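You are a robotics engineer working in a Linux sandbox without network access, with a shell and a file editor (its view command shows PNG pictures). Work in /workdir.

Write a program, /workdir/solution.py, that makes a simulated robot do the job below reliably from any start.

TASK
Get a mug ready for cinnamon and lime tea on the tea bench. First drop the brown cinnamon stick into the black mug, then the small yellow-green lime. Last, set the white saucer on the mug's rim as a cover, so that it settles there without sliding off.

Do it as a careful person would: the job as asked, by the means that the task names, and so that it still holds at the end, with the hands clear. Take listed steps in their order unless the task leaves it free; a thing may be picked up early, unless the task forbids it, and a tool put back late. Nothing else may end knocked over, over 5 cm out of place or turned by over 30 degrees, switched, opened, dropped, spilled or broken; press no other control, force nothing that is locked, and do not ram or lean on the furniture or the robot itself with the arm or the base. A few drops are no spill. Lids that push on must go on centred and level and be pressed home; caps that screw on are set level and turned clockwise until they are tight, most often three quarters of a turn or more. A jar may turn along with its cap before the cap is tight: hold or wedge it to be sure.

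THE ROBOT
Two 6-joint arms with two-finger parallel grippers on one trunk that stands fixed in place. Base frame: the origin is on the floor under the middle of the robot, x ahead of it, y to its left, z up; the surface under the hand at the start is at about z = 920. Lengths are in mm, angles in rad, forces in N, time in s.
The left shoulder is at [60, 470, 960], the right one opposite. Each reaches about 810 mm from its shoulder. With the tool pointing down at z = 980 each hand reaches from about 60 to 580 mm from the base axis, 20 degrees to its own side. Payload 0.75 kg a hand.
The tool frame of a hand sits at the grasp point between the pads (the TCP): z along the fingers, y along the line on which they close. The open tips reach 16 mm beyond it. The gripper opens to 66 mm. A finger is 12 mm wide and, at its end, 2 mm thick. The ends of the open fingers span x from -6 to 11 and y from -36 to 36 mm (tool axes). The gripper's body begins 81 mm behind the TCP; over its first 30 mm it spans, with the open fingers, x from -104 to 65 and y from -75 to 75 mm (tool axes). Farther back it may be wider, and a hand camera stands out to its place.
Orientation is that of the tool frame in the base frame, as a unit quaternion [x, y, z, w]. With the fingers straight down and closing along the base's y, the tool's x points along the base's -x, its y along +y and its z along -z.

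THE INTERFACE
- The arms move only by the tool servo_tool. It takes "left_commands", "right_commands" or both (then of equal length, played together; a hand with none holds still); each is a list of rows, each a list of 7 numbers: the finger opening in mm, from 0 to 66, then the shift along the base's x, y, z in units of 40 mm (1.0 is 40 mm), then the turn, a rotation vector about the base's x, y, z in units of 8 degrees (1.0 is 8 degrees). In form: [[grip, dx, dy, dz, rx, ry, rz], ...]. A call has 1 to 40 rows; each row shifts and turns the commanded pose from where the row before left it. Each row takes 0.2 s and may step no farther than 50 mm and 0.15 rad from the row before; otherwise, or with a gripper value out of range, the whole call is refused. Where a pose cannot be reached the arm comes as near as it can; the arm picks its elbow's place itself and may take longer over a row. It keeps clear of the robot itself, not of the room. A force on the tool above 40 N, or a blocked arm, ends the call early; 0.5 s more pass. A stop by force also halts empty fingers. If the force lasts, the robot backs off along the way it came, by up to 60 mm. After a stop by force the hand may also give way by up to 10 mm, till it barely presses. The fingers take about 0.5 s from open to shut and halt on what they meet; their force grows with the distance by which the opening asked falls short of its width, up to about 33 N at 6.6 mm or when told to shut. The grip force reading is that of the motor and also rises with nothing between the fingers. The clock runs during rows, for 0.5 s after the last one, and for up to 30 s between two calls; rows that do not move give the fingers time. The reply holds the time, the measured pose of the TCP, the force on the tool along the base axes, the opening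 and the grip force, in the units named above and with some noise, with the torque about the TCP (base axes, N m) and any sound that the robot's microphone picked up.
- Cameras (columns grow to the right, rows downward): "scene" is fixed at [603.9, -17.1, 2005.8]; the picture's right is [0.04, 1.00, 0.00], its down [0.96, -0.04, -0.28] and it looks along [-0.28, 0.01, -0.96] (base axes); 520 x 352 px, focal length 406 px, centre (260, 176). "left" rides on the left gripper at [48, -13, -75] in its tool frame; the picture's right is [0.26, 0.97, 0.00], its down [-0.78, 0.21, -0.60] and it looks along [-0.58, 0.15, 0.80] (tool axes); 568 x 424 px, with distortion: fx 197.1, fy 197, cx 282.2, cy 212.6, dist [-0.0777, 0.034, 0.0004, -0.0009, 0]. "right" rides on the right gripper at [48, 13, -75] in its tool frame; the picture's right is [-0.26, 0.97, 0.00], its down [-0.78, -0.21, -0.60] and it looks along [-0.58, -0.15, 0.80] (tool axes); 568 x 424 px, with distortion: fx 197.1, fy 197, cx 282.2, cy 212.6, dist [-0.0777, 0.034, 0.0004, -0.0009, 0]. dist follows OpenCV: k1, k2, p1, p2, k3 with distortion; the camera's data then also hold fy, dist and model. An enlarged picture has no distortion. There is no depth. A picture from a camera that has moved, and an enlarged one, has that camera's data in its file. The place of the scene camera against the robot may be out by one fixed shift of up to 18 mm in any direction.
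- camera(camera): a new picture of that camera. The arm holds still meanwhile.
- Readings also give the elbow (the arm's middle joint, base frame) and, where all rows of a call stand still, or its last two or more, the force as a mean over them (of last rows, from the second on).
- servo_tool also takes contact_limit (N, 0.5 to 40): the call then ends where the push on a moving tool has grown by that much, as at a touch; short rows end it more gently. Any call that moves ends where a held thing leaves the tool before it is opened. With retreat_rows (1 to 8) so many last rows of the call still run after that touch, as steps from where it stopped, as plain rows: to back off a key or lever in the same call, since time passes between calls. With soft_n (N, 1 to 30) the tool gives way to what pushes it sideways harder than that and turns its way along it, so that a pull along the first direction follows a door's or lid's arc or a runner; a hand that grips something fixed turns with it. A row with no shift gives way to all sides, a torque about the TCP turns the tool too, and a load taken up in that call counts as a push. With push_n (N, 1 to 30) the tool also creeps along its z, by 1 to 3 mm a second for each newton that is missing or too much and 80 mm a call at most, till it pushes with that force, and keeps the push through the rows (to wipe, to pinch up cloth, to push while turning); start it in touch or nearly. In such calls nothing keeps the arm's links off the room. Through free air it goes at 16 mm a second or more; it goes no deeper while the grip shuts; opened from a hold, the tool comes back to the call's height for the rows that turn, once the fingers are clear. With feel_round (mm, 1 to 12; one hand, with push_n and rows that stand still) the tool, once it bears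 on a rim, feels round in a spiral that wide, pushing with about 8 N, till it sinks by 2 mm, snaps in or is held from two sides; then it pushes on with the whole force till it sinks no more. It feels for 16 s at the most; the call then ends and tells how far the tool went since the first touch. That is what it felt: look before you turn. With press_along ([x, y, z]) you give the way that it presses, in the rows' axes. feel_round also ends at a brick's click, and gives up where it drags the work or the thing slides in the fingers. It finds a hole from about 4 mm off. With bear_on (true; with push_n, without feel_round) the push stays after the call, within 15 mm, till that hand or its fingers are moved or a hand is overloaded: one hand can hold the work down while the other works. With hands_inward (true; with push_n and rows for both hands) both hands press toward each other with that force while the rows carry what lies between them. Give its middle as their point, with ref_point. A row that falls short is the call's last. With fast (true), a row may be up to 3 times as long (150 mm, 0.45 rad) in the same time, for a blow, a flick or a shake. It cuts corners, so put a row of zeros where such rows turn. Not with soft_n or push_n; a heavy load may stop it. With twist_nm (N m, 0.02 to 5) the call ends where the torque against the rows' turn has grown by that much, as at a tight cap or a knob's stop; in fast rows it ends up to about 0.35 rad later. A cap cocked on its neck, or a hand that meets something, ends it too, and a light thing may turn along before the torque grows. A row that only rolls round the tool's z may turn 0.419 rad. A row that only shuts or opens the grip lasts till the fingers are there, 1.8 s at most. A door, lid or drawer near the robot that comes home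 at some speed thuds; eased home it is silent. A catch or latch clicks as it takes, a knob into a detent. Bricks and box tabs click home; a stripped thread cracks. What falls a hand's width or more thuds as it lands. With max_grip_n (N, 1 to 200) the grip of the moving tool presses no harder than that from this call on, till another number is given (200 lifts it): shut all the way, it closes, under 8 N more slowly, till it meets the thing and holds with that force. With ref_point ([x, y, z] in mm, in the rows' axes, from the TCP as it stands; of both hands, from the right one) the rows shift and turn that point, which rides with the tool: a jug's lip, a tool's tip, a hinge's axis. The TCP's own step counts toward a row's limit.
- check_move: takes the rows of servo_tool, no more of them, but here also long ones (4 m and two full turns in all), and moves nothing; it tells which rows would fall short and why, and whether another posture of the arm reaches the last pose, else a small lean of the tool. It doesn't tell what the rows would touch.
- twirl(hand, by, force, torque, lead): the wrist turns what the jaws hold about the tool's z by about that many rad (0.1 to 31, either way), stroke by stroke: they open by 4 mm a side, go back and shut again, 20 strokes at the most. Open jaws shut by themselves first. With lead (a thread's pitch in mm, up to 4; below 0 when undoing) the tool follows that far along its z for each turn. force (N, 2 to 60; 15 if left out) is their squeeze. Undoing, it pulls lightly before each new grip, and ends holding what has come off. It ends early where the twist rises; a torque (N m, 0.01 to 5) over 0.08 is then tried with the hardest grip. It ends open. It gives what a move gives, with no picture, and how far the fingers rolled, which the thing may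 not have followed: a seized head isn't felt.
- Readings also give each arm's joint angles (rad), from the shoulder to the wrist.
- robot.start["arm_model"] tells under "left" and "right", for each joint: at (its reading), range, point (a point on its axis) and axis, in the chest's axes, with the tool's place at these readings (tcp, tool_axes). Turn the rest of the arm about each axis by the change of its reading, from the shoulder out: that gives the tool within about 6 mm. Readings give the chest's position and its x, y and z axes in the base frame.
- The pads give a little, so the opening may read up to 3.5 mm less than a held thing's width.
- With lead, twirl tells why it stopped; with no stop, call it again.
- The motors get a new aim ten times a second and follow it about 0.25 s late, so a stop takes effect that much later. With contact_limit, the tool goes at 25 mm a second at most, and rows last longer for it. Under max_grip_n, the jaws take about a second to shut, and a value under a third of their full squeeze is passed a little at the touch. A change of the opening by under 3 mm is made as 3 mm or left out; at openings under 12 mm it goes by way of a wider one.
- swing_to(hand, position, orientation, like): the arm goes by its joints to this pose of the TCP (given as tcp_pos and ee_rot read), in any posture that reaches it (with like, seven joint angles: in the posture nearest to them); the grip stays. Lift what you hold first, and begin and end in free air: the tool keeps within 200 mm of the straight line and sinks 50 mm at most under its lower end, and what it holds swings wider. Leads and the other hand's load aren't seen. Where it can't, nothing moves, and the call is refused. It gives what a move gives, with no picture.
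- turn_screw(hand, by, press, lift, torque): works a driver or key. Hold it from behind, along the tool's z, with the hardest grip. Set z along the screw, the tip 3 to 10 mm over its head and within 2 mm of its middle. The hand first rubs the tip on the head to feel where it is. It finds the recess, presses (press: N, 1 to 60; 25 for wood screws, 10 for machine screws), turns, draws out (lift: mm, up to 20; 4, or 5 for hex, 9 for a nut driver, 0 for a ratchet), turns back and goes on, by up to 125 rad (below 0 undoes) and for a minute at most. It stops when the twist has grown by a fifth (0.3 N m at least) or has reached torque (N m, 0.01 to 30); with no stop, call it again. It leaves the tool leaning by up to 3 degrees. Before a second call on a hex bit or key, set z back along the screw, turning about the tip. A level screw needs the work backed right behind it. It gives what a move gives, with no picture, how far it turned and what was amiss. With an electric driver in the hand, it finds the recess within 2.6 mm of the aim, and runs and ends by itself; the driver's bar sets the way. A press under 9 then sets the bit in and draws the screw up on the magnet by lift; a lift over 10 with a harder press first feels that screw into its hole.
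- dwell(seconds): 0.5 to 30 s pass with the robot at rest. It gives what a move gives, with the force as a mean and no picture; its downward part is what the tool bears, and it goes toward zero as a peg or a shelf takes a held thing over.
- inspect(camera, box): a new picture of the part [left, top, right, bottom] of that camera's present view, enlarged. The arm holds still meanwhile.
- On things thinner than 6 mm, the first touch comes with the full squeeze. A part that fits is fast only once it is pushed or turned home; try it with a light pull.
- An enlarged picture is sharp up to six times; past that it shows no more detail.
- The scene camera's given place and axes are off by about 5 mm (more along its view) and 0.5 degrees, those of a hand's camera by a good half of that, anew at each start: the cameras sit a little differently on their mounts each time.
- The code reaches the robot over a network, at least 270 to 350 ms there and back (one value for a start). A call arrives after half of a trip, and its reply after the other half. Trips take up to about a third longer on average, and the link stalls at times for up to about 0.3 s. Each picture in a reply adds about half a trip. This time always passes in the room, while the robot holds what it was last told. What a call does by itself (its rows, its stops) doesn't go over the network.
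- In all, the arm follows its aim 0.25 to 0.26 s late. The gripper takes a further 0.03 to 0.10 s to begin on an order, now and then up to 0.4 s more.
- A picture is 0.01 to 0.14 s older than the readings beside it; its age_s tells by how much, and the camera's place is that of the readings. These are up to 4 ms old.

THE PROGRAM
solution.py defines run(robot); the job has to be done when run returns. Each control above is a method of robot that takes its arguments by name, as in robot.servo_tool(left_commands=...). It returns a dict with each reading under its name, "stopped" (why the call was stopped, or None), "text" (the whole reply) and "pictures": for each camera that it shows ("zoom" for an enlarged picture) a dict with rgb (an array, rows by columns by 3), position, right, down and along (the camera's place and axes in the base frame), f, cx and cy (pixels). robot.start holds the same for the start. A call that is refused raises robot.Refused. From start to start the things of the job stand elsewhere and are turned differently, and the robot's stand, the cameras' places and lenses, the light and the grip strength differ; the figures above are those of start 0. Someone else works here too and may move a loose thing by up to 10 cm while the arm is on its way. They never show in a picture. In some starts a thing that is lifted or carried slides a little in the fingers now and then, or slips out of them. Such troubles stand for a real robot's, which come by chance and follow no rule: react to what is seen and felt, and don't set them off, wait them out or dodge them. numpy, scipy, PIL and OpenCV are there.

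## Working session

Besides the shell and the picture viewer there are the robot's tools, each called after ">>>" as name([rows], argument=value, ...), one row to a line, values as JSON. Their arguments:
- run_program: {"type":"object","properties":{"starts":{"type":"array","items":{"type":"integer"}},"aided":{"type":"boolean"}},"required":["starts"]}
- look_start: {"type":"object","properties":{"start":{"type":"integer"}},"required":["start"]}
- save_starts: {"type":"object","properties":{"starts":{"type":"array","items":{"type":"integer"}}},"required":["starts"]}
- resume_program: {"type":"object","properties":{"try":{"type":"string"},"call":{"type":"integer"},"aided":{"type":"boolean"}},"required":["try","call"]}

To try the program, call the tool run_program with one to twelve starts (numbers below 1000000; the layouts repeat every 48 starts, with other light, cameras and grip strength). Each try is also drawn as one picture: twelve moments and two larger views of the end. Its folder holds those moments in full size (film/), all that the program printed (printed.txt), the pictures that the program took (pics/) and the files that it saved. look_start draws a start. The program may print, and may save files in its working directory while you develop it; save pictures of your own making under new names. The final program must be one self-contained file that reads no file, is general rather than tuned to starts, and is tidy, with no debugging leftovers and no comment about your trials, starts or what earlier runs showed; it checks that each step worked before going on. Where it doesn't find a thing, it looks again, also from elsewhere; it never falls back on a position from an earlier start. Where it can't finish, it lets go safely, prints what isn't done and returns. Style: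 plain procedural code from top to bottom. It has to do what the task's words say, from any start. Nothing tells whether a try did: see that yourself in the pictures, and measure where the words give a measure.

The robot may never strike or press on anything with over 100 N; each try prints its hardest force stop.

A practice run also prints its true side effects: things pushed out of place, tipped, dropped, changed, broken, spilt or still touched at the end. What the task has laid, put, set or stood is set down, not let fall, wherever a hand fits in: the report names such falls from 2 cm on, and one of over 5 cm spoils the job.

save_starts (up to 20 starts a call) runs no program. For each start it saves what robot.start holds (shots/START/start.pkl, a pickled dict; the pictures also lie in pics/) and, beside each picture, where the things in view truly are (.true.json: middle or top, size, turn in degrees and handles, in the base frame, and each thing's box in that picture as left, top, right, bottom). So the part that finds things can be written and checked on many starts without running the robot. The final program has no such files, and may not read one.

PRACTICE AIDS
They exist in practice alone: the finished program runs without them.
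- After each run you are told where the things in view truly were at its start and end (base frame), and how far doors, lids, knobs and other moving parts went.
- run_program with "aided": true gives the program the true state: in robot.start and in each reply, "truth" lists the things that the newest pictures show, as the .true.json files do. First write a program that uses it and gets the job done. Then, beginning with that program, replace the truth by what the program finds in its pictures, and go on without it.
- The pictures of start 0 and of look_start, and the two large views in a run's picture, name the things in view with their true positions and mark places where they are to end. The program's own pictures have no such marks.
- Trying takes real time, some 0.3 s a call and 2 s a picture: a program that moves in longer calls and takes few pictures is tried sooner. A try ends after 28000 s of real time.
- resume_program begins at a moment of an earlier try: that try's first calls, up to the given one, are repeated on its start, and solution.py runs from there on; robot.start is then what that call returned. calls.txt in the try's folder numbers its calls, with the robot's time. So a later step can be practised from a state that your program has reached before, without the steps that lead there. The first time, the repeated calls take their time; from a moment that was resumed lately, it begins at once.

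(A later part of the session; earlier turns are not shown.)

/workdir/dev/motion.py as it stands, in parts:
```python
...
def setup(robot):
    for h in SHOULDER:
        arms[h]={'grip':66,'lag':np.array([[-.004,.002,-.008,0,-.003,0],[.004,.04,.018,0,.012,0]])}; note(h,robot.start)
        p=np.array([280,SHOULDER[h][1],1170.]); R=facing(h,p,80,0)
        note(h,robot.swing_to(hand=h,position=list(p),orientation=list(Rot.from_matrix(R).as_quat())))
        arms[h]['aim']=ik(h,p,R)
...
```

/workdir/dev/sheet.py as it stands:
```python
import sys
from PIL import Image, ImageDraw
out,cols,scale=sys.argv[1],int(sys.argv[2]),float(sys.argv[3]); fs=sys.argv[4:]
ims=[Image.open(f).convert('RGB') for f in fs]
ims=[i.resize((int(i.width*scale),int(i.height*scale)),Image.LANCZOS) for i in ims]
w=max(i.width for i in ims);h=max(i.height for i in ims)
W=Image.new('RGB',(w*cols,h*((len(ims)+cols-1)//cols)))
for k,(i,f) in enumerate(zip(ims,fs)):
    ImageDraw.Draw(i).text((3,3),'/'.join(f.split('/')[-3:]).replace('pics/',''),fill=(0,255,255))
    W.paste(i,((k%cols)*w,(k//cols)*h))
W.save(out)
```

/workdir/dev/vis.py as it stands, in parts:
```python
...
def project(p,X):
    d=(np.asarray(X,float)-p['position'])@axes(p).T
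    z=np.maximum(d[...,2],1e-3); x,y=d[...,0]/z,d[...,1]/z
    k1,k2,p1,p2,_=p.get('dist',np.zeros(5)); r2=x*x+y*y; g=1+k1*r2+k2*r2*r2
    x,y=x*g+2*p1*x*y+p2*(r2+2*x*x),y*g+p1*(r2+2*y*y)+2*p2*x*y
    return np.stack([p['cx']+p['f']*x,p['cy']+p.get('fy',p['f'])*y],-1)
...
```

>>> run_program(starts=[0,1,15], aided=true)

```text
start 0: the program ran to its end; ended at 43 s after 25 calls; force stops 0; side effects: saucer is still touched; picture: runs/006_start0/film.png
truly, at the start (base frame, mm): cinnamon stick middle [376.0, -209.0, 926.0], turned -48.0 degrees; mug middle [549.0, -5.0, 969.0], turned -146.0 degrees; lime middle [338.0, 63.0, 939.0], turned -57.0 degrees; saucer middle [522.0, 200.0, 928.0], turned -30.0 degrees; tea glass middle [560.0, -380.0, 966.0], turned 150.0 degrees; gas knob middle [587.0, 610.0, 962.0], turned to 0.0 degrees (shut 0.0, open 160.0); coffee pot middle [643.0, 388.0, 972.0], turned -65.0 degrees; serving tray middle [645.0, -600.0, 930.0], turned 0.0 degrees; water glass middle [560.0, -780.0, 978.0], turned 0.0 degrees
truly, at the end (base frame, mm): cinnamon stick middle [376.0, -209.0, 926.0], turned -48.0 degrees; mug middle [549.0, -5.0, 969.0], turned -146.0 degrees; lime middle [338.0, 63.0, 939.0], turned -57.0 degrees; saucer middle [532.0, 187.0, 998.0], turned -28.0 degrees; coffee cup middle [681.0, 230.0, 948.0], turned -180.0 degrees; coffee plate dial middle [723.0, 300.0, 962.0], turned to 0.0 degrees (shut 0.0, open 160.0); coffee pot middle [643.0, 388.0, 972.0], turned -65.0 degrees; teaspoon middle [761.0, 140.0, 924.0], turned 10.0 degrees; coffee plate middle [835.0, 300.0, 963.0], turned -90.0 degrees; tea glass middle [560.0, -380.0, 966.0], turned 150.0 degrees; coffee plunger middle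 [834.0, 60.0, 1138.0], slid to -0.0 (shut 0.0, open 12.0); coffee pot middle [649.0, -139.0, 972.0], turned -80.0 degrees; gas knob middle [587.0, 610.0, 962.0], turned to 0.0 degrees (shut 0.0, open 160.0)
truly, parts that move: gas knob turns from 0 (shut) to 160 (open) degrees: 0 at the start, 0 to 0 on the way, 0 at the end; coffee plate dial turns from 0 (shut) to 160 (open) degrees: 0 at the start, 0 to 0 on the way, 0 at the end; coffee plunger slides from 0 (shut) to 12 (open) mm: -0 at the start, -0 to -0 on the way, -0 at the end
{'name': 'saucer', 'centre': [522.0, 200.0, 928.0], 'size': [112.0, 97.0, 16.0], 'yaw': -30.0, 'tilt': 0, 'foot_top_z': [920.0, 936.0]}
   move [ 429.  254. 1008.] [[-1.8, 1.4, -1.1], [-0.1, -2.4, 0.5], [0.7, -0.3, 7.9]] F [ 1.8 -3.4 -8.6]
look [531.2 210.9 919.1] tilt -2.7386564063203838 2.0096513279723354 0.9333333333333333
   move [467. 246. 954.] [[1.0, -0.5, -0.2]] F [-11.5   5.7  -0.1]
look [532.3 211.2 920.8] tilt -2.914060507413289 1.9140302610897098 0.8
   move [477. 242. 945.] [[-0.6, -0.4, 0.1]] F [-10.9   4.    1.2]
look [532.4 210.8 920.9] tilt -2.9844834158563462 1.6084824668058793 0.8
   move [492. 233. 927.] [[3.5, 0.7, 6.6]] F [-15.    7.5   9.3]
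in tool [  2.4 -25.6  42.3] horizontal 47.842200570842074 z -12.827948913130745 0.7888888888888889
   move [493. 232. 925.] [[2.5, 0.9, 8.7]] F [-5.   5.2 14.4]
in tool [  3.  -24.9  42.1] horizontal 47.210461550116726 z -12.861243237334698 0.7777777777777778
   move [498. 230. 925.] [[2.7, -1.0, 9.5]] F [-13.7   9.9   6.3]
in tool [  1.2 -25.2  42.2] horizontal 47.54875415142144 z -12.575455310931535 0.7555555555555555
width 6.2 32.8 [501.2 226.3 933.3] [-7.6  4.9  4.7]
[{'name': 'saucer', 'centre': [537.0, 190.0, 930.0], 'size': [112.0, 97.0, 16.0], 'yaw': -28.0, 'tilt': 4, 'foot_top_z': [917.0, 943.0]}]
   move [ 501.  226. 1003.] [[-0.4, -2.0, -6.7]] F [14.4 -6.3 -1.2]
3.9
held [ -0.6 -28.8  40.5] n tool [  9.9 -84.2 -53. ] 0.34444444444444444
[{'name': 'saucer', 'centre': [534.0, 188.0, 997.0], 'size': [112.0, 97.0, 16.0], 'yaw': -28.0, 'tilt': 5, 'foot_top_z': [983.0, 1011.0]}]
held [  0.3 -28.5  38. ] n tool [  8.9 -84.7 -52.5] 0.4111111111111111

start 1: the program ran to its end; ended at 44 s after 25 calls; force stops 0; side effects: saucer is still touched; picture: runs/006_start1/film.png
truly, at the start (base frame, mm): cinnamon stick middle [425.0, -177.0, 926.0], turned 13.0 degrees; mug middle [648.0, 19.0, 969.0], turned -61.0 degrees; lime middle [427.0, -35.0, 939.0], turned -112.0 degrees; saucer middle [535.0, 190.0, 928.0], turned -56.0 degrees; tea glass middle [560.0, -380.0, 966.0], turned 150.0 degrees; gas knob middle [587.0, 610.0, 962.0], turned to 0.0 degrees (shut 0.0, open 160.0); coffee pot middle [643.0, 388.0, 972.0], turned -65.0 degrees; serving tray middle [645.0, -600.0, 930.0], turned 0.0 degrees
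truly, at the end (base frame, mm): cinnamon stick middle [425.0, -177.0, 926.0], turned 13.0 degrees; mug middle [648.0, 19.0, 969.0], turned -61.0 degrees; lime middle [427.0, -35.0, 939.0], turned -112.0 degrees; saucer middle [495.0, 208.0, 1003.0], turned -57.0 degrees; coffee cup middle [681.0, 230.0, 948.0], turned -180.0 degrees; coffee pot middle [643.0, 388.0, 972.0], turned -65.0 degrees; coffee plate dial middle [723.0, 300.0, 962.0], turned to 0.0 degrees (shut 0.0, open 160.0); teaspoon middle [761.0, 140.0, 924.0], turned 10.0 degrees; tea glass middle [560.0, -380.0, 966.0], turned 150.0 degrees; coffee plate middle [835.0, 300.0, 963.0], turned -90.0 degrees; gas knob middle [587.0, 610.0, 962.0], turned to 0.0 degrees (shut 0.0, open 160.0); coffee plunger middle [834.0, 60.0, 1138.0], slid to -0.0 (shut 0.0, open 12.0); coffee pot middle [649.0, -139.0, 972.0], turned -80.0 degrees; tokens drawer middle [428.0, -330.0, 764.0], slid to 0.0 (shut 0.0, open 336.0)
truly, parts that move: gas knob turns from 0 (shut) to 160 (open) degrees: 0 at the start, 0 to 0 on the way, 0 at the end; coffee plate dial turns from 0 (shut) to 160 (open) degrees: 0 at the start, 0 to 0 on the way, 0 at the end; coffee plunger slides from 0 (shut) to 12 (open) mm: -0 at the start, -0 to -0 on the way, -0 at the end; tokens drawer slides from 0 (shut) to 336 (open) mm: 0 at the start, 0 to 0 on the way, 0 at the end
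{'name': 'saucer', 'centre': [535.0, 190.0, 928.0], 'size': [112.0, 97.0, 16.0], 'yaw': -56.0, 'tilt': 0, 'foot_top_z': [920.0, 936.0]}
   move [ 442.  245. 1008.] [[-1.4, -0.6, -1.8], [0.2, 0.9, -1.2]] F [-9.8  7.  -4.8]
look [481.5 218.8 937.7] tilt 2.9063488854642228 4.266354255560177 0.8888888888888888
   move [418. 257. 973.] [[0.2, -0.3, 5.1], [-1.1, -0.5, 1.0]] F [ 0.  -1.9  5.9]
look [482.9 221.6 938.1] tilt 2.977963494764914 4.475805195824648 0.8111111111111111
   move [428. 254. 962.] [[-0.7, 0.1, -0.6]] F [-11.    4.4   0.2]
look [483.7 220.8 938.3] tilt 3.035467620930321 4.209927664259379 0.8111111111111111
   move [444. 244. 944.] [[2.6, -0.1, 3.6]] F [-14.    8.3   4.9]
in tool [  5.1 -25.8  38. ] horizontal 45.084338941390364 z -9.738650048206706 0.7555555555555555
   move [445. 243. 942.] [[1.5, 0.6, 5.7]] F [-6.1  5.2 17.9]
in tool [  4.7 -24.8  37.5] horizontal 44.067783523805765 z -9.81680404473567 0.7777777777777778
   move [450. 241. 942.] [[3.5, -1.5, 5.7]] F [-14.    9.6   9. ]
in tool [  4.3 -21.6  34.1] horizontal 39.38696979218025 z -9.472391553442757 0.7222222222222222
width 3.5 33.1 [454.3 238.5 947.3] [-7.4  4.6  5.1]
[{'name': 'saucer', 'centre': [492.0, 210.0, 931.0], 'size': [112.0, 97.0, 16.0], 'yaw': -57.0, 'tilt': 5, 'foot_top_z': [918.0, 944.0]}]
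   move [ 454.  238. 1017.] [[1.5, -0.8, -1.0]] F [ -0.1  -1.3 -10.8]
2.1
held [  5.9 -24.5  40. ] n tool [  4.4 -85.2 -52.2] 0.6
[{'name': 'saucer', 'centre': [494.0, 209.0, 998.0], 'size': [112.0, 97.0, 16.0], 'yaw': -57.0, 'tilt': 8, 'foot_top_z': [982.0, 1015.0]}]
held [  9.9 -32.1  62.6] n tool [  7.6 -81.  -58.2] 0.45555555555555555

start 15: the program ran to its end; ended at 45 s after 25 calls; force stops 0; side effects: saucer is still touched; picture: runs/006_start15/film.png
truly, at the start (base frame, mm): cinnamon stick middle [523.0, -202.0, 926.0], turned 98.0 degrees; mug middle [562.0, -54.0, 969.0], turned -144.0 degrees; lime middle [394.0, -9.0, 939.0], turned -78.0 degrees; saucer middle [560.0, 148.0, 928.0], turned -34.0 degrees; gas knob middle [637.0, 560.0, 962.0], turned to 0.0 degrees (shut 0.0, open 160.0); spark button middle [645.0, 680.0, 964.0], slid to -0.0 (shut 0.0, open 4.0)
truly, at the end (base frame, mm): cinnamon stick middle [523.0, -202.0, 926.0], turned 98.0 degrees; mug middle [562.0, -54.0, 969.0], turned -144.0 degrees; lime middle [394.0, -9.0, 939.0], turned -78.0 degrees; saucer middle [570.0, 140.0, 992.0], turned -39.0 degrees; coffee cup middle [731.0, 180.0, 948.0], turned -180.0 degrees; coffee plate dial middle [773.0, 250.0, 962.0], turned to 0.0 degrees (shut 0.0, open 160.0); spoons drawer middle [478.0, 71.0, 764.0], slid to 0.0 (shut 0.0, open 336.0); coffee pot middle [693.0, 338.0, 972.0], turned -65.0 degrees; teaspoon middle [811.0, 90.0, 924.0], turned 10.0 degrees; coffee plate middle [885.0, 250.0, 963.0], turned -90.0 degrees; tea glass middle [610.0, -430.0, 966.0], turned 150.0 degrees; gas knob middle [637.0, 560.0, 962.0], turned to 0.0 degrees (shut 0.0, open 160.0); coffee pot middle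 [699.0, -189.0, 972.0], turned -80.0 degrees; coffee plunger middle [884.0, 10.0, 1138.0], slid to -0.0 (shut 0.0, open 12.0)
truly, parts that move: gas knob turns from 0 (shut) to 160 (open) degrees: 0 at the start, 0 to 0 on the way, 0 at the end; spark button slides from 0 (shut) to 4 (open) mm: -0 at the start, -0 to -0 on the way, -0 at the end; spoons drawer slides from 0 (shut) to 336 (open) mm: 0 at the start, 0 to 0 on the way, 0 at the end; coffee plate dial turns from 0 (shut) to 160 (open) degrees: 0 at the start, 0 to 0 on the way, 0 at the end; coffee plunger slides from 0 (shut) to 12 (open) mm: -0 at the start, -0 to -0 on the way, -0 at the end
{'name': 'saucer', 'centre': [560.0, 148.0, 928.0], 'size': [112.0, 97.0, 16.0], 'yaw': -34.0, 'tilt': 0, 'foot_top_z': [920.0, 936.0]}
   move [ 469.  206. 1008.] [[-1.0, 0.5, -1.9], [1.1, -3.7, 3.0], [-0.8, 1.3, 1.5]] F [ 9.1 -7.9 -1.7]
look [559.4 154.  933.1] tilt 1.3619941987909856 2.2040528683814036 0.8888888888888888
   move [497. 193. 968.] [[-1.0, 0.5, -0.5]] F [-11.    6.9   0.5]
look [561.8 155.5 933. ] tilt 1.4839768020155737 2.139029875200447 0.8111111111111111
   move [508. 189. 957.] [[-0.6, 1.2, -1.3]] F [-11.    7.9   0. ]
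look [562.1 155.6 933.7] tilt 1.4112715707880328 2.162494217323215 0.8111111111111111
   move [523. 180. 940.] [[1.4, -0.2, 3.6]] F [-11.7   8.8   1.4]
in tool [  1.8 -26.9  39.4] horizontal 46.69974372441311 z -10.032066517475622 0.7777777777777778
   move [524. 179. 938.] [[2.0, -1.0, 5.4]] F [-14.1  11.2   3.2]
in tool [  1.6 -25.4  38.4] horizontal 44.9170087351827 z -10.137167001175309 0.7444444444444445
   move [529. 177. 938.] [[1.4, -3.4, 6.2]] F [-13.9  10.9   4.9]
in tool [  0.2 -25.1  38.2] horizontal 44.54834625747698 z -10.017118673514108 0.7555555555555555
width 6.3 24.0 [532.5 173.5 943.7] [-4.6  5.3  5.2]
[{'name': 'saucer', 'centre': [572.0, 138.0, 932.0], 'size': [112.0, 97.0, 16.0], 'yaw': -36.0, 'tilt': 8, 'foot_top_z': [916.0, 949.0]}]
   move [ 532.  174. 1014.] [[0.9, 2.3, -6.6]] F [ 14.8 -10.2  -1.3]
3.3
held [  7.1 -29.4  16.9] n tool [  4.3 -80.8 -58.7] 0.24444444444444444
[{'name': 'saucer', 'centre': [571.0, 139.0, 991.0], 'size': [112.0, 97.0, 16.0], 'yaw': -39.0, 'tilt': 12, 'foot_top_z': [968.0, 1014.0]}]
held [  2.6 -22.1  28.4] n tool [ 10.4 -87.8 -46.7] 0.43333333333333335
```

```bash
cd /workdir; python3 dev/sheet.py /tmp/a.png 4 0.75 $(for s in 0 1 15; do ls runs/006_start$s/pics/*.png | grep -v 000_ | grep -v scene | sed -n '3p;6p;8p;9p'; done)
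```

```text
(no output)
```

View /tmp/a.png

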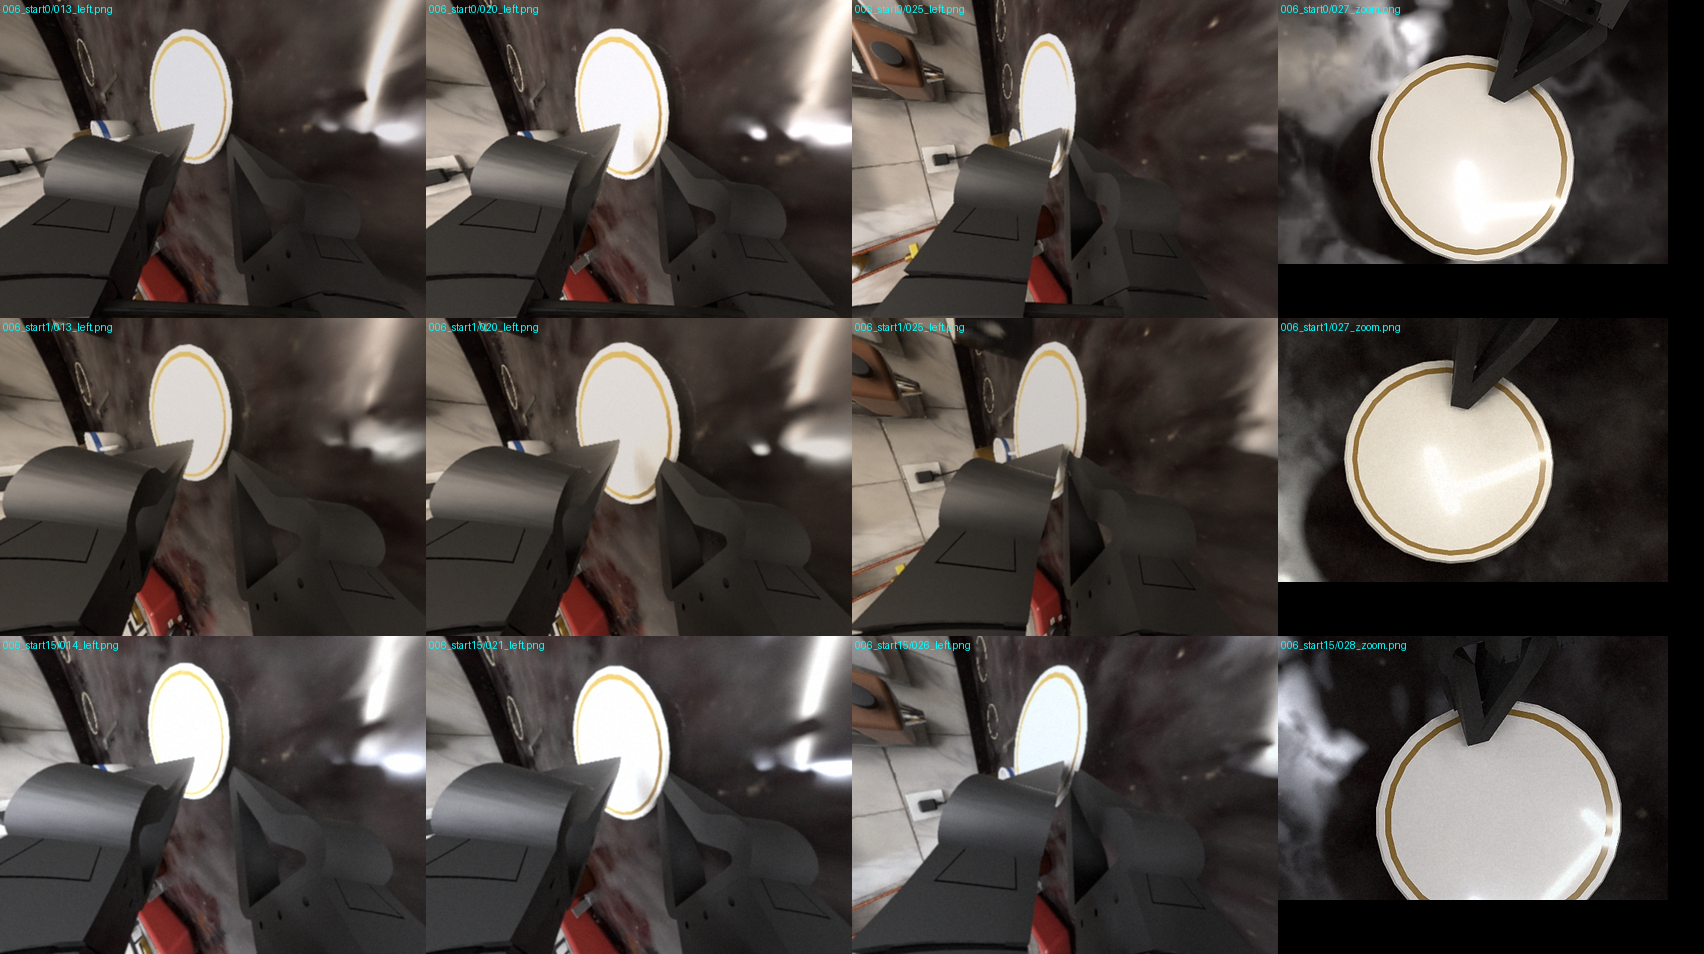

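```bash
cd /workdir
cat > /tmp/cand.py <<'E'
import sys; sys.path.insert(0,'/workdir/dev')
from vis import *
import pickle,json
from scipy.ndimage import maximum_filter
np.set_printoptions(precision=1,suppress=True,linewidth=200)
CELL=2.5
def top_view(p,z):
    X,Y=np.meshgrid(np.arange(150,850,CELL),np.arange(-600,600,CELL),indexing='ij')
    G=np.stack([X,Y,0*X+z],-1); uv=(project(p,G)-.5).astype(np.float32)
    return G,cv2.remap(p['rgb'].astype(np.float32),uv[...,0],uv[...,1],cv2.INTER_LINEAR)
g=np.arange(-30,31)*CELL; KX,KY=np.meshgrid(g,g,indexing='ij'); KR=np.hypot(KX,KY)
def mean(img,mask): return cv2.filter2D(img,-1,(mask/mask.sum()).astype(np.float32))
def peaks(G,s,n=5):
    m=(s==maximum_filter(s,17)); i=np.argwhere(m); i=i[np.argsort(-s[m])][:n]
    return [(G[a,b],s[a,b]) for a,b in i]
def cands(p,name):
    z={'lime':940,'cinnamon stick':926,'mug':1018,'saucer':936}[name]
    G,v=top_view(p,z); r,g,b=v.transpose(2,0,1)
    if name=='lime':
        f=np.clip((g-b-2*np.maximum(r-g,0))/(g+30),0,1); s=mean(f,KR<16)-mean(f,(KR>26)&(KR<34))
    elif name=='cinnamon stick':
        f=np.clip((r-g)/(r+40),0,.25); ss=[]
        for a in np.radians(np.arange(0,180,10)):
            l,w=np.abs(KX*np.cos(a)+KY*np.sin(a)),np.abs(KY*np.cos(a)-KX*np.sin(a))
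            ss.append(mean(f,(l<38)&(w<4.5))-mean(f,(l<58)&(w<15)&((l>45)|(w>10)))-.5*mean(f,(l>44)&(l<56)&(w<4.5)))
        s=np.max(ss,0)
    else:
        f=np.sqrt(v.mean(2)); R=56 if name=='saucer' else 34.5
        an=np.arctan2(KY,KX); ss=[]
        for k in range(12):
            sec=np.cos(an-k*np.pi/6)>np.cos(np.pi/12)
            ss.append(mean(f,sec&(KR>R-9)&(KR<R-1.5))-mean(f,sec&(KR>R+1)&(KR<R+5)))
        s=np.sort(ss,0)[1:7].mean(0)
        if name=='saucer': s=s*mean(f,KR<45)/16
    return peaks(G,s)
if __name__=='__main__':
  for s in range(32):
    T={t['name']:t for t in json.load(open(f'shots/{s}/pics/000_scene.true.json'))['things']}
    p=pickle.load(open(f'shots/{s}/start.pkl','rb'))['pictures']['scene']
    out=f'{s:2d} '
    for n in('lime','cinnamon stick','mug','saucer'):
        c=np.array(T[n]['centre'])
        if n=='mug': y=np.radians(T[n]['yaw']); c=c-18*np.array([np.cos(y),np.sin(y),0])
        C=cands(p,n); d=[np.linalg.norm((x-c)[:2]) for x,_ in C]; k=int(np.argmin(d))
        other=max(v for i,(x,v) in enumerate(C) if i!=k)
        out+=f'| {n[:4]} #{k} {d[k]:3.0f}mm {C[k][1]:5.2f}/{other:5.2f} '
    print(out)
E
python3 /tmp/cand.py
```

```text
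 0 | lime #0  22mm  0.57/ 0.05 | cinn #1  20mm  0.13/ 0.17 | mug #2  21mm  2.55/ 5.32 | sauc #4  21mm  0.61/ 0.80 
 1 | lime #0  18mm  0.57/ 0.13 | cinn #3  18mm  0.08/ 0.12 | mug #3  15mm  1.95/ 5.38 | sauc #0  16mm  3.35/ 1.04 
 2 | lime #0  16mm  0.55/ 0.04 | cinn #0  15mm  0.15/ 0.12 | mug #1  17mm  3.27/ 3.29 | sauc #0  19mm  6.26/ 0.74 
 3 | lime #0  17mm  0.60/ 0.03 | cinn #2  17mm  0.11/ 0.12 | mug #0  17mm  3.71/ 2.44 | sauc #0  17mm  3.10/ 0.96 
 4 | lime #0  22mm  0.58/ 0.04 | cinn #1  22mm  0.12/ 0.15 | mug #0  22mm  4.59/ 3.76 | sauc #0  24mm  8.17/ 0.85 
 5 | lime #0   8mm  0.56/ 0.04 | cinn #3   9mm  0.07/ 0.11 | mug #2   7mm  2.92/ 4.01 | sauc #0   7mm  5.19/ 1.09 
 6 | lime #0  14mm  0.57/ 0.16 | cinn #1 219mm  0.11/ 0.12 | mug #1  17mm  3.42/ 3.76 | sauc #2 464mm  0.67/ 0.89 
 7 | lime #0  14mm  0.58/ 0.06 | cinn #0  16mm  0.13/ 0.10 | mug #2  15mm  3.33/ 3.97 | sauc #0  14mm  6.39/ 0.85 
 8 | lime #0  13mm  0.42/ 0.04 | cinn #3  19mm  0.08/ 0.10 | mug #2  14mm  3.50/ 4.09 | sauc #0  12mm  5.97/ 0.96 
 9 | lime #0  16mm  0.56/ 0.09 | cinn #0  17mm  0.11/ 0.11 | mug #1  16mm  3.47/ 4.54 | sauc #0  17mm  3.45/ 1.53 
10 | lime #0   4mm  0.58/ 0.20 | cinn #0   3mm  0.17/ 0.15 | mug #0   6mm  3.35/ 2.79 | sauc #3   6mm  0.97/ 1.07 
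11 | lime #0  20mm  0.58/ 0.03 | cinn #1  21mm  0.14/ 0.16 | mug #1  19mm  2.78/ 4.51 | sauc #0  20mm  7.37/ 0.66 
12 | lime #0  24mm  0.56/ 0.24 | cinn #0  22mm  0.19/ 0.12 | mug #2  21mm  3.13/ 4.48 | sauc #1  55mm  0.82/ 1.33 
13 | lime #0  20mm  0.58/ 0.03 | cinn #0  24mm  0.17/ 0.11 | mug #2  23mm  3.18/ 4.17 | sauc #0  20mm  7.61/ 0.87 
14 | lime #0  16mm  0.55/ 0.05 | cinn #0  15mm  0.14/ 0.05 | mug #1  14mm  3.03/ 3.69 | sauc #0  15mm  6.33/ 0.93 
15 | lime #0  18mm  0.57/ 0.03 | cinn #0  17mm  0.13/ 0.12 | mug #1  19mm  3.19/ 4.78 | sauc #0  19mm  5.14/ 0.76 
16 | lime #0   8mm  0.54/ 0.13 | cinn #4   6mm  0.06/ 0.08 | mug #1   6mm  4.25/ 4.51 | sauc #0   7mm  4.88/ 0.64 
17 | lime #0   4mm  0.60/ 0.04 | cinn #0   3mm  0.16/ 0.10 | mug #0   6mm  4.13/ 2.40 | sauc #0   5mm  1.26/ 0.99 
18 | lime #0  27mm  0.56/ 0.07 | cinn #0  26mm  0.14/ 0.10 | mug #1  27mm  3.59/ 3.61 | sauc #0  30mm  7.72/ 0.89 
19 | lime #0  12mm  0.48/ 0.05 | cinn #0  16mm  0.09/ 0.09 | mug #1  12mm  2.65/ 2.84 | sauc #0  87mm  0.84/ 0.81 
20 | lime #0  17mm  0.58/ 0.02 | cinn #0  19mm  0.18/ 0.15 | mug #0  18mm  4.35/ 3.64 | sauc #0  18mm  3.14/ 0.68 
21 | lime #0  20mm  0.57/ 0.18 | cinn #0  22mm  0.14/ 0.12 | mug #1  20mm  2.83/ 3.01 | sauc #0  18mm  2.13/ 0.90 
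22 | lime #0   9mm  0.54/ 0.03 | cinn #0  13mm  0.18/ 0.15 | mug #0   9mm  3.26/ 2.90 | sauc #0   8mm  3.13/ 0.94 
23 | lime #0  23mm  0.56/ 0.04 | cinn #3  23mm  0.10/ 0.13 | mug #0  20mm  2.63/ 2.37 | sauc #0  21mm  1.16/ 0.88 
24 | lime #0  21mm  0.56/ 0.02 | cinn #2  21mm  0.08/ 0.12 | mug #2  19mm  2.58/ 4.20 | sauc #1  20mm  0.97/ 2.14 
25 | lime #0  15mm  0.48/ 0.06 | cinn #1 582mm  0.08/ 0.09 | mug #0  18mm  3.98/ 3.17 | sauc #0  20mm  7.32/ 0.72 
26 | lime #0  13mm  0.56/ 0.04 | cinn #0  15mm  0.10/ 0.08 | mug #2  16mm  3.14/ 4.76 | sauc #0  15mm  5.48/ 1.45 
27 | lime #0  30mm  0.58/ 0.05 | cinn #0  29mm  0.13/ 0.11 | mug #0  28mm  3.92/ 3.24 | sauc #0  31mm  8.04/ 1.01 
28 | lime #0   9mm  0.50/ 0.08 | cinn #0   6mm  0.12/ 0.10 | mug #2   9mm  3.23/ 4.58 | sauc #0   9mm  3.56/ 0.87 
29 | lime #0  12mm  0.55/ 0.02 | cinn #0  15mm  0.15/ 0.09 | mug #1  15mm  3.03/ 4.18 | sauc #0  15mm  6.27/ 0.78 
30 | lime #0  27mm  0.56/ 0.21 | cinn #0  26mm  0.16/ 0.11 | mug #0  25mm  3.96/ 3.13 | sauc #2 126mm  0.60/ 0.80 
31 | lime #0  10mm  0.58/ 0.04 | cinn #0  10mm  0.16/ 0.08 | mug #1   8mm  3.27/ 4.28 | sauc #0   9mm  6.27/ 0.72 
```

```bash
cd /workdir; cat > dev/exp2.py <<'E'
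def run(robot):
    T={t['name']:t for t in robot.start['truth']}
    setup(robot)
    r=robot.camera(camera='scene'); p=r['pictures']['scene']; out={'full':p,'truth':r['truth'],'tiles':[],'zoom':{}}
    X,Y=np.meshgrid(np.arange(220,780,20.),np.arange(-480,420,20.)); uv=project(p,np.stack([X,Y,0*X+930],-1)).reshape(-1,2)
    for i in range(3):
        for j in range(3):
            b=[i*520/3,j*352/3,(i+1)*520/3,(j+1)*352/3]
            if ((uv>b[:2])&(uv<b[2:])).all(1).sum()>3: out['tiles'].append(robot.inspect(camera='scene',box=b)['pictures']['zoom'])
    for n in('saucer','mug'):
        u,v=project(p,np.array(T[n]['centre'])+[0,0,40*(n=='mug')])
        out['zoom'][n]=robot.inspect(camera='scene',box=[u-52,v-35.2,u+52,v+35.2])['pictures']['zoom']
    pickle.dump(out,open('data.pkl','wb'))
E
cat dev/motion.py dev/vis.py dev/exp2.py > solution.py
```

```text
(no output)
```

>>> run_program(starts=[0,6,8,10,12,16,19,24,25,30], aided=true)

```text
start 0: the program ran to its end; ended at 7 s after 11 calls; force stops 0; side effects: none; picture: runs/007_start0/film.png
truly, at the start (base frame, mm): cinnamon stick middle [376.0, -209.0, 926.0], turned -48.0 degrees; mug middle [549.0, -5.0, 969.0], turned -146.0 degrees; lime middle [338.0, 63.0, 939.0], turned -57.0 degrees; saucer middle [522.0, 200.0, 928.0], turned -30.0 degrees; tea glass middle [560.0, -380.0, 966.0], turned 150.0 degrees; gas knob middle [587.0, 610.0, 962.0], turned to 0.0 degrees (shut 0.0, open 160.0); coffee pot middle [643.0, 388.0, 972.0], turned -65.0 degrees; serving tray middle [645.0, -600.0, 930.0], turned 0.0 degrees; water glass middle [560.0, -780.0, 978.0], turned 0.0 degrees
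truly, at the end (base frame, mm): cinnamon stick middle [376.0, -209.0, 926.0], turned -48.0 degrees; mug middle [549.0, -5.0, 969.0], turned -146.0 degrees; lime middle [338.0, 63.0, 939.0], turned -57.0 degrees; saucer middle [522.0, 200.0, 928.0], turned -30.0 degrees; tea glass middle [560.0, -380.0, 966.0], turned 150.0 degrees; gas knob middle [587.0, 610.0, 962.0], turned to 0.0 degrees (shut 0.0, open 160.0); coffee pot middle [643.0, 388.0, 972.0], turned -65.0 degrees; tokens drawer middle [428.0, -330.0, 764.0], slid to 0.0 (shut 0.0, open 336.0)
truly, parts that move: gas knob turns from 0 (shut) to 160 (open) degrees: 0 at the start, 0 to 0 on the way, 0 at the end; tokens drawer slides from 0 (shut) to 336 (open) mm: 0 at the start, 0 to 0 on the way, 0 at the end

start 6: the program ran to its end; ended at 6 s after 11 calls; force stops 0; side effects: none; picture: runs/007_start6/film.png
truly, at the start (base frame, mm): cinnamon stick middle [370.0, -192.0, 926.0], turned 3.0 degrees; mug middle [534.0, -16.0, 969.0], turned -16.0 degrees; lime middle [317.0, 129.0, 939.0], turned -167.0 degrees; saucer middle [598.0, 113.0, 928.0], turned -98.0 degrees; tea glass middle [560.0, -380.0, 966.0], turned 150.0 degrees; gas knob middle [587.0, 610.0, 962.0], turned to 0.0 degrees (shut 0.0, open 160.0); coffee pot middle [643.0, 388.0, 972.0], turned -65.0 degrees; serving tray middle [645.0, -600.0, 930.0], turned 0.0 degrees; water glass middle [560.0, -780.0, 978.0], turned 0.0 degrees
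truly, at the end (base frame, mm): cinnamon stick middle [370.0, -192.0, 926.0], turned 3.0 degrees; mug middle [534.0, -16.0, 969.0], turned -16.0 degrees; lime middle [317.0, 129.0, 939.0], turned -167.0 degrees; saucer middle [598.0, 113.0, 928.0], turned -98.0 degrees; tea glass middle [560.0, -380.0, 966.0], turned 150.0 degrees; gas knob middle [587.0, 610.0, 962.0], turned to 0.0 degrees (shut 0.0, open 160.0); coffee pot middle [643.0, 388.0, 972.0], turned -65.0 degrees
truly, parts that move: gas knob turns from 0 (shut) to 160 (open) degrees: 0 at the start, 0 to 0 on the way, 0 at the end

start 8: the program ran to its end; ended at 10 s after 14 calls; force stops 0; side effects: none; picture: runs/007_start8/film.png
truly, at the start (base frame, mm): cinnamon stick middle [443.0, -78.0, 926.0], turned 165.0 degrees; mug middle [524.0, 25.0, 969.0], turned -6.0 degrees; lime middle [391.0, 173.0, 939.0], turned -84.0 degrees; saucer middle [615.0, 165.0, 928.0], turned -98.0 degrees; tea glass middle [560.0, -330.0, 966.0], turned 150.0 degrees; water glass middle [560.0, -730.0, 978.0], turned 0.0 degrees; serving tray middle [645.0, -550.0, 930.0], turned 0.0 degrees
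truly, at the end (base frame, mm): cinnamon stick middle [443.0, -78.0, 926.0], turned 165.0 degrees; mug middle [524.0, 25.0, 969.0], turned -6.0 degrees; lime middle [391.0, 173.0, 939.0], turned -84.0 degrees; saucer middle [615.0, 165.0, 928.0], turned -98.0 degrees; tea glass middle [560.0, -330.0, 966.0], turned 150.0 degrees; water glass middle [560.0, -730.0, 978.0], turned 0.0 degrees; coffee pot middle [643.0, 438.0, 972.0], turned -65.0 degrees; serving tray middle [645.0, -550.0, 930.0], turned 0.0 degrees

start 10: the program ran to its end; ended at 9 s after 13 calls; force stops 0; side effects: none; picture: runs/007_start10/film.png
truly, at the start (base frame, mm): cinnamon stick middle [495.0, -358.0, 926.0], turned -48.0 degrees; mug middle [649.0, -113.0, 969.0], turned 22.0 degrees; lime middle [478.0, -45.0, 939.0], turned -18.0 degrees; saucer middle [537.0, 109.0, 928.0], turned -2.0 degrees; gas knob middle [587.0, 510.0, 962.0], turned to 0.0 degrees (shut 0.0, open 160.0); spark button middle [595.0, 630.0, 964.0], slid to -0.0 (shut 0.0, open 4.0); sponge middle [555.0, 702.0, 934.0]; coffee pot middle [649.0, -239.0, 972.0], turned -80.0 degrees
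truly, at the end (base frame, mm): cinnamon stick middle [495.0, -358.0, 926.0], turned -48.0 degrees; mug middle [649.0, -113.0, 969.0], turned 22.0 degrees; lime middle [478.0, -45.0, 939.0], turned -18.0 degrees; saucer middle [537.0, 109.0, 928.0], turned -2.0 degrees; tea glass middle [560.0, -480.0, 966.0], turned 150.0 degrees; gas knob middle [587.0, 510.0, 962.0], turned to 0.0 degrees (shut 0.0, open 160.0); spark button middle [595.0, 630.0, 964.0], slid to -0.0 (shut 0.0, open 4.0); sponge middle [555.0, 702.0, 934.0]
truly, parts that move: gas knob turns from 0 (shut) to 160 (open) degrees: 0 at the start, 0 to 0 on the way, 0 at the end; spark button slides from 0 (shut) to 4 (open) mm: -0 at the start, -0 to -0 on the way, -0 at the end

start 12: the program ran to its end; ended at 9 s after 13 calls; force stops 0; side effects: none; picture: runs/007_start12/film.png
truly, at the start (base frame, mm): cinnamon stick middle [450.0, -280.0, 926.0], turned 20.0 degrees; mug middle [638.0, -24.0, 969.0], turned 31.0 degrees; lime middle [388.0, -96.0, 939.0], turned -41.0 degrees; saucer middle [582.0, 141.0, 928.0], turned 140.0 degrees; gas knob middle [637.0, 560.0, 962.0], turned to 0.0 degrees (shut 0.0, open 160.0); spark button middle [645.0, 680.0, 964.0], slid to -0.0 (shut 0.0, open 4.0)
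truly, at the end (base frame, mm): cinnamon stick middle [450.0, -280.0, 926.0], turned 20.0 degrees; mug middle [638.0, -24.0, 969.0], turned 31.0 degrees; lime middle [388.0, -96.0, 939.0], turned -41.0 degrees; saucer middle [582.0, 141.0, 928.0], turned 140.0 degrees; tea glass middle [610.0, -430.0, 966.0], turned 150.0 degrees; gas knob middle [637.0, 560.0, 962.0], turned to 0.0 degrees (shut 0.0, open 160.0)
truly, parts that move: gas knob turns from 0 (shut) to 160 (open) degrees: 0 at the start, 0 to 0 on the way, 0 at the end; spark button slides from 0 (shut) to 4 (open) mm: -0 at the start, -0 to -0 on the way, -0 at the end

start 16: the program ran to its end; ended at 9 s after 13 calls; force stops 0; side effects: none; picture: runs/007_start16/film.png
truly, at the start (base frame, mm): cinnamon stick middle [468.0, -318.0, 926.0], turned -167.0 degrees; mug middle [606.0, -125.0, 969.0], turned -8.0 degrees; lime middle [427.0, -46.0, 939.0], turned -61.0 degrees; saucer middle [518.0, 100.0, 928.0], turned 138.0 degrees; gas knob middle [587.0, 510.0, 962.0], turned to 0.0 degrees (shut 0.0, open 160.0); spark button middle [595.0, 630.0, 964.0], slid to -0.0 (shut 0.0, open 4.0); sponge middle [555.0, 702.0, 934.0]
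truly, at the end (base frame, mm): cinnamon stick middle [468.0, -318.0, 926.0], turned -167.0 degrees; mug middle [606.0, -125.0, 969.0], turned -8.0 degrees; lime middle [427.0, -46.0, 939.0], turned -61.0 degrees; saucer middle [518.0, 100.0, 928.0], turned 138.0 degrees; tea glass middle [560.0, -480.0, 966.0], turned 150.0 degrees; gas knob middle [587.0, 510.0, 962.0], turned to 0.0 degrees (shut 0.0, open 160.0); spark button middle [595.0, 630.0, 964.0], slid to -0.0 (shut 0.0, open 4.0); sponge middle [555.0, 702.0, 934.0]; tokens drawer middle [428.0, -430.0, 764.0], slid to 0.0 (shut 0.0, open 336.0)
truly, parts that move: gas knob turns from 0 (shut) to 160 (open) degrees: 0 at the start, 0 to 0 on the way, 0 at the end; spark button slides from 0 (shut) to 4 (open) mm: -0 at the start, -0 to -0 on the way, -0 at the end; tokens drawer slides from 0 (shut) to 336 (open) mm: 0 at the start, 0 to 0 on the way, 0 at the end

start 19: the program ran to its end; ended at 10 s after 13 calls; force stops 0; side effects: none; picture: runs/007_start19/film.png
truly, at the start (base frame, mm): cinnamon stick middle [442.0, 25.0, 926.0], turned -167.0 degrees; mug middle [625.0, 95.0, 969.0], turned -157.0 degrees; lime middle [413.0, 183.0, 939.0], turned -95.0 degrees; saucer middle [531.0, 266.0, 928.0], turned -52.0 degrees; tea glass middle [560.0, -280.0, 966.0], turned 150.0 degrees; water glass middle [560.0, -680.0, 978.0], turned 0.0 degrees; serving tray middle [645.0, -500.0, 930.0], turned 0.0 degrees
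truly, at the end (base frame, mm): cinnamon stick middle [442.0, 25.0, 926.0], turned -167.0 degrees; mug middle [625.0, 95.0, 969.0], turned -157.0 degrees; lime middle [413.0, 183.0, 939.0], turned -95.0 degrees; saucer middle [531.0, 266.0, 928.0], turned -52.0 degrees; tea glass middle [560.0, -280.0, 966.0], turned 150.0 degrees; water glass middle [560.0, -680.0, 978.0], turned 0.0 degrees; serving tray middle [645.0, -500.0, 930.0], turned 0.0 degrees; coffee pot middle [643.0, 488.0, 972.0], turned -65.0 degrees

start 24: the program ran to its end; ended at 10 s after 14 calls; force stops 0; side effects: none; picture: runs/007_start24/film.png
truly, at the start (base frame, mm): cinnamon stick middle [450.0, -170.0, 926.0], turned -128.0 degrees; mug middle [620.0, 61.0, 969.0], turned -90.0 degrees; lime middle [491.0, 102.0, 939.0], turned 100.0 degrees; saucer middle [677.0, 210.0, 928.0], turned 78.0 degrees
truly, at the end (base frame, mm): cinnamon stick middle [450.0, -170.0, 926.0], turned -128.0 degrees; mug middle [620.0, 61.0, 969.0], turned -90.0 degrees; lime middle [491.0, 102.0, 939.0], turned 100.0 degrees; saucer middle [677.0, 210.0, 928.0], turned 78.0 degrees

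start 25: the program ran to its end; ended at 8 s after 13 calls; force stops 0; side effects: none; picture: runs/007_start25/film.png
truly, at the start (base frame, mm): cinnamon stick middle [353.0, -61.0, 926.0], turned -160.0 degrees; mug middle [648.0, 87.0, 969.0], turned 1.0 degrees; lime middle [422.0, 8.0, 939.0], turned 125.0 degrees; saucer middle [557.0, 208.0, 928.0], turned -158.0 degrees; tea glass middle [560.0, -280.0, 966.0], turned 150.0 degrees; water glass middle [560.0, -680.0, 978.0], turned 0.0 degrees; serving tray middle [645.0, -500.0, 930.0], turned 0.0 degrees; gas knob middle [587.0, 710.0, 962.0], turned to 0.0 degrees (shut 0.0, open 160.0); coffee pot middle [643.0, 488.0, 972.0], turned -65.0 degrees
truly, at the end (base frame, mm): cinnamon stick middle [353.0, -61.0, 926.0], turned -160.0 degrees; mug middle [648.0, 87.0, 969.0], turned 1.0 degrees; lime middle [422.0, 8.0, 939.0], turned 125.0 degrees; saucer middle [557.0, 208.0, 928.0], turned -158.0 degrees; tea glass middle [560.0, -280.0, 966.0], turned 150.0 degrees; water glass middle [560.0, -680.0, 978.0], turned 0.0 degrees; serving tray middle [645.0, -500.0, 930.0], turned 0.0 degrees; gas knob middle [587.0, 710.0, 962.0], turned to 0.0 degrees (shut 0.0, open 160.0); coffee pot middle [643.0, 488.0, 972.0], turned -65.0 degrees
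truly, parts that move: gas knob turns from 0 (shut) to 160 (open) degrees: 0 at the start, 0 to 0 on the way, 0 at the end

start 30: the program ran to its end; ended at 8 s after 13 calls; force stops 0; side effects: none; picture: runs/007_start30/film.png
truly, at the start (base frame, mm): cinnamon stick middle [425.0, -204.0, 926.0], turned 106.0 degrees; mug middle [644.0, 27.0, 969.0], turned 6.0 degrees; lime middle [539.0, 23.0, 939.0], turned -112.0 degrees; saucer middle [594.0, 203.0, 928.0], turned -66.0 degrees; tea glass middle [610.0, -330.0, 966.0], turned 150.0 degrees; gas knob middle [637.0, 660.0, 962.0], turned to 0.0 degrees (shut 0.0, open 160.0); water glass middle [610.0, -730.0, 978.0], turned 0.0 degrees
truly, at the end (base frame, mm): cinnamon stick middle [425.0, -204.0, 926.0], turned 106.0 degrees; mug middle [644.0, 27.0, 969.0], turned 6.0 degrees; lime middle [539.0, 23.0, 939.0], turned -112.0 degrees; saucer middle [594.0, 203.0, 928.0], turned -66.0 degrees; tea glass middle [610.0, -330.0, 966.0], turned 150.0 degrees
truly, parts that move: gas knob turns from 0 (shut) to 160 (open) degrees: 0 at the start, 0 to 0 on the way, 0 at the end
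```

```bash
cd /workdir
cat > /tmp/mos.py <<'E'
import sys; sys.path.insert(0,'/workdir/dev')
from vis import *
import pickle
def mosaic(d):
    p=dict(d['full']); k=3
    for key in('f','cx','cy'): p[key]*=k
    img=cv2.resize(p['rgb'],None,fx=k,fy=k)
    for t in d['tiles']:
        s=p['f']/t['f']; M=np.array([[s,0,p['cx']-s*t['cx']],[0,s,p['cy']-s*t['cy']]])
        cv2.warpAffine(t['rgb'],M,img.shape[1::-1],img,borderMode=cv2.BORDER_TRANSPARENT)
    p['rgb']=img; return p
if __name__=='__main__':
    rows=[];z=[]
    for s in (0,6,8,16,24,25):
        d=pickle.load(open(f'runs/007_start{s}/data.pkl','rb')); p=mosaic(d); print([(round(t['f']/d['full']['f'],3)) for t in d['tiles']])
        X,Y=np.meshgrid(np.arange(250,780,1.1),np.arange(-480,420,1.1),indexing='ij')
        uv=(project(p,np.stack([X,Y,0*X+930],-1))-.5).astype(np.float32)
        rows.append(cv2.remap(p['rgb'],uv[...,0],uv[...,1],cv2.INTER_LINEAR))
    cv2.imwrite('/tmp/a.png',np.vstack([np.hstack(rows[i:i+2]) for i in(0,2,4)])[...,::-1])
E
python3 /tmp/mos.py
```

```text
[2.998, 3.0, 2.998, 2.999, 2.998, 3.0]
[2.998, 3.0, 2.998, 2.999, 2.998, 3.0]
[3.0, 2.998, 3.0, 2.999, 2.998, 2.999, 3.0, 2.998, 3.0]
[3.0, 2.998, 3.0, 2.999, 2.998, 2.999, 2.998, 3.0]
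[3.001, 2.998, 3.001, 2.999, 2.998, 2.999, 3.001, 2.998, 3.001]
[3.0, 2.998, 3.0, 2.999, 2.998, 2.999, 3.0, 2.998]
```

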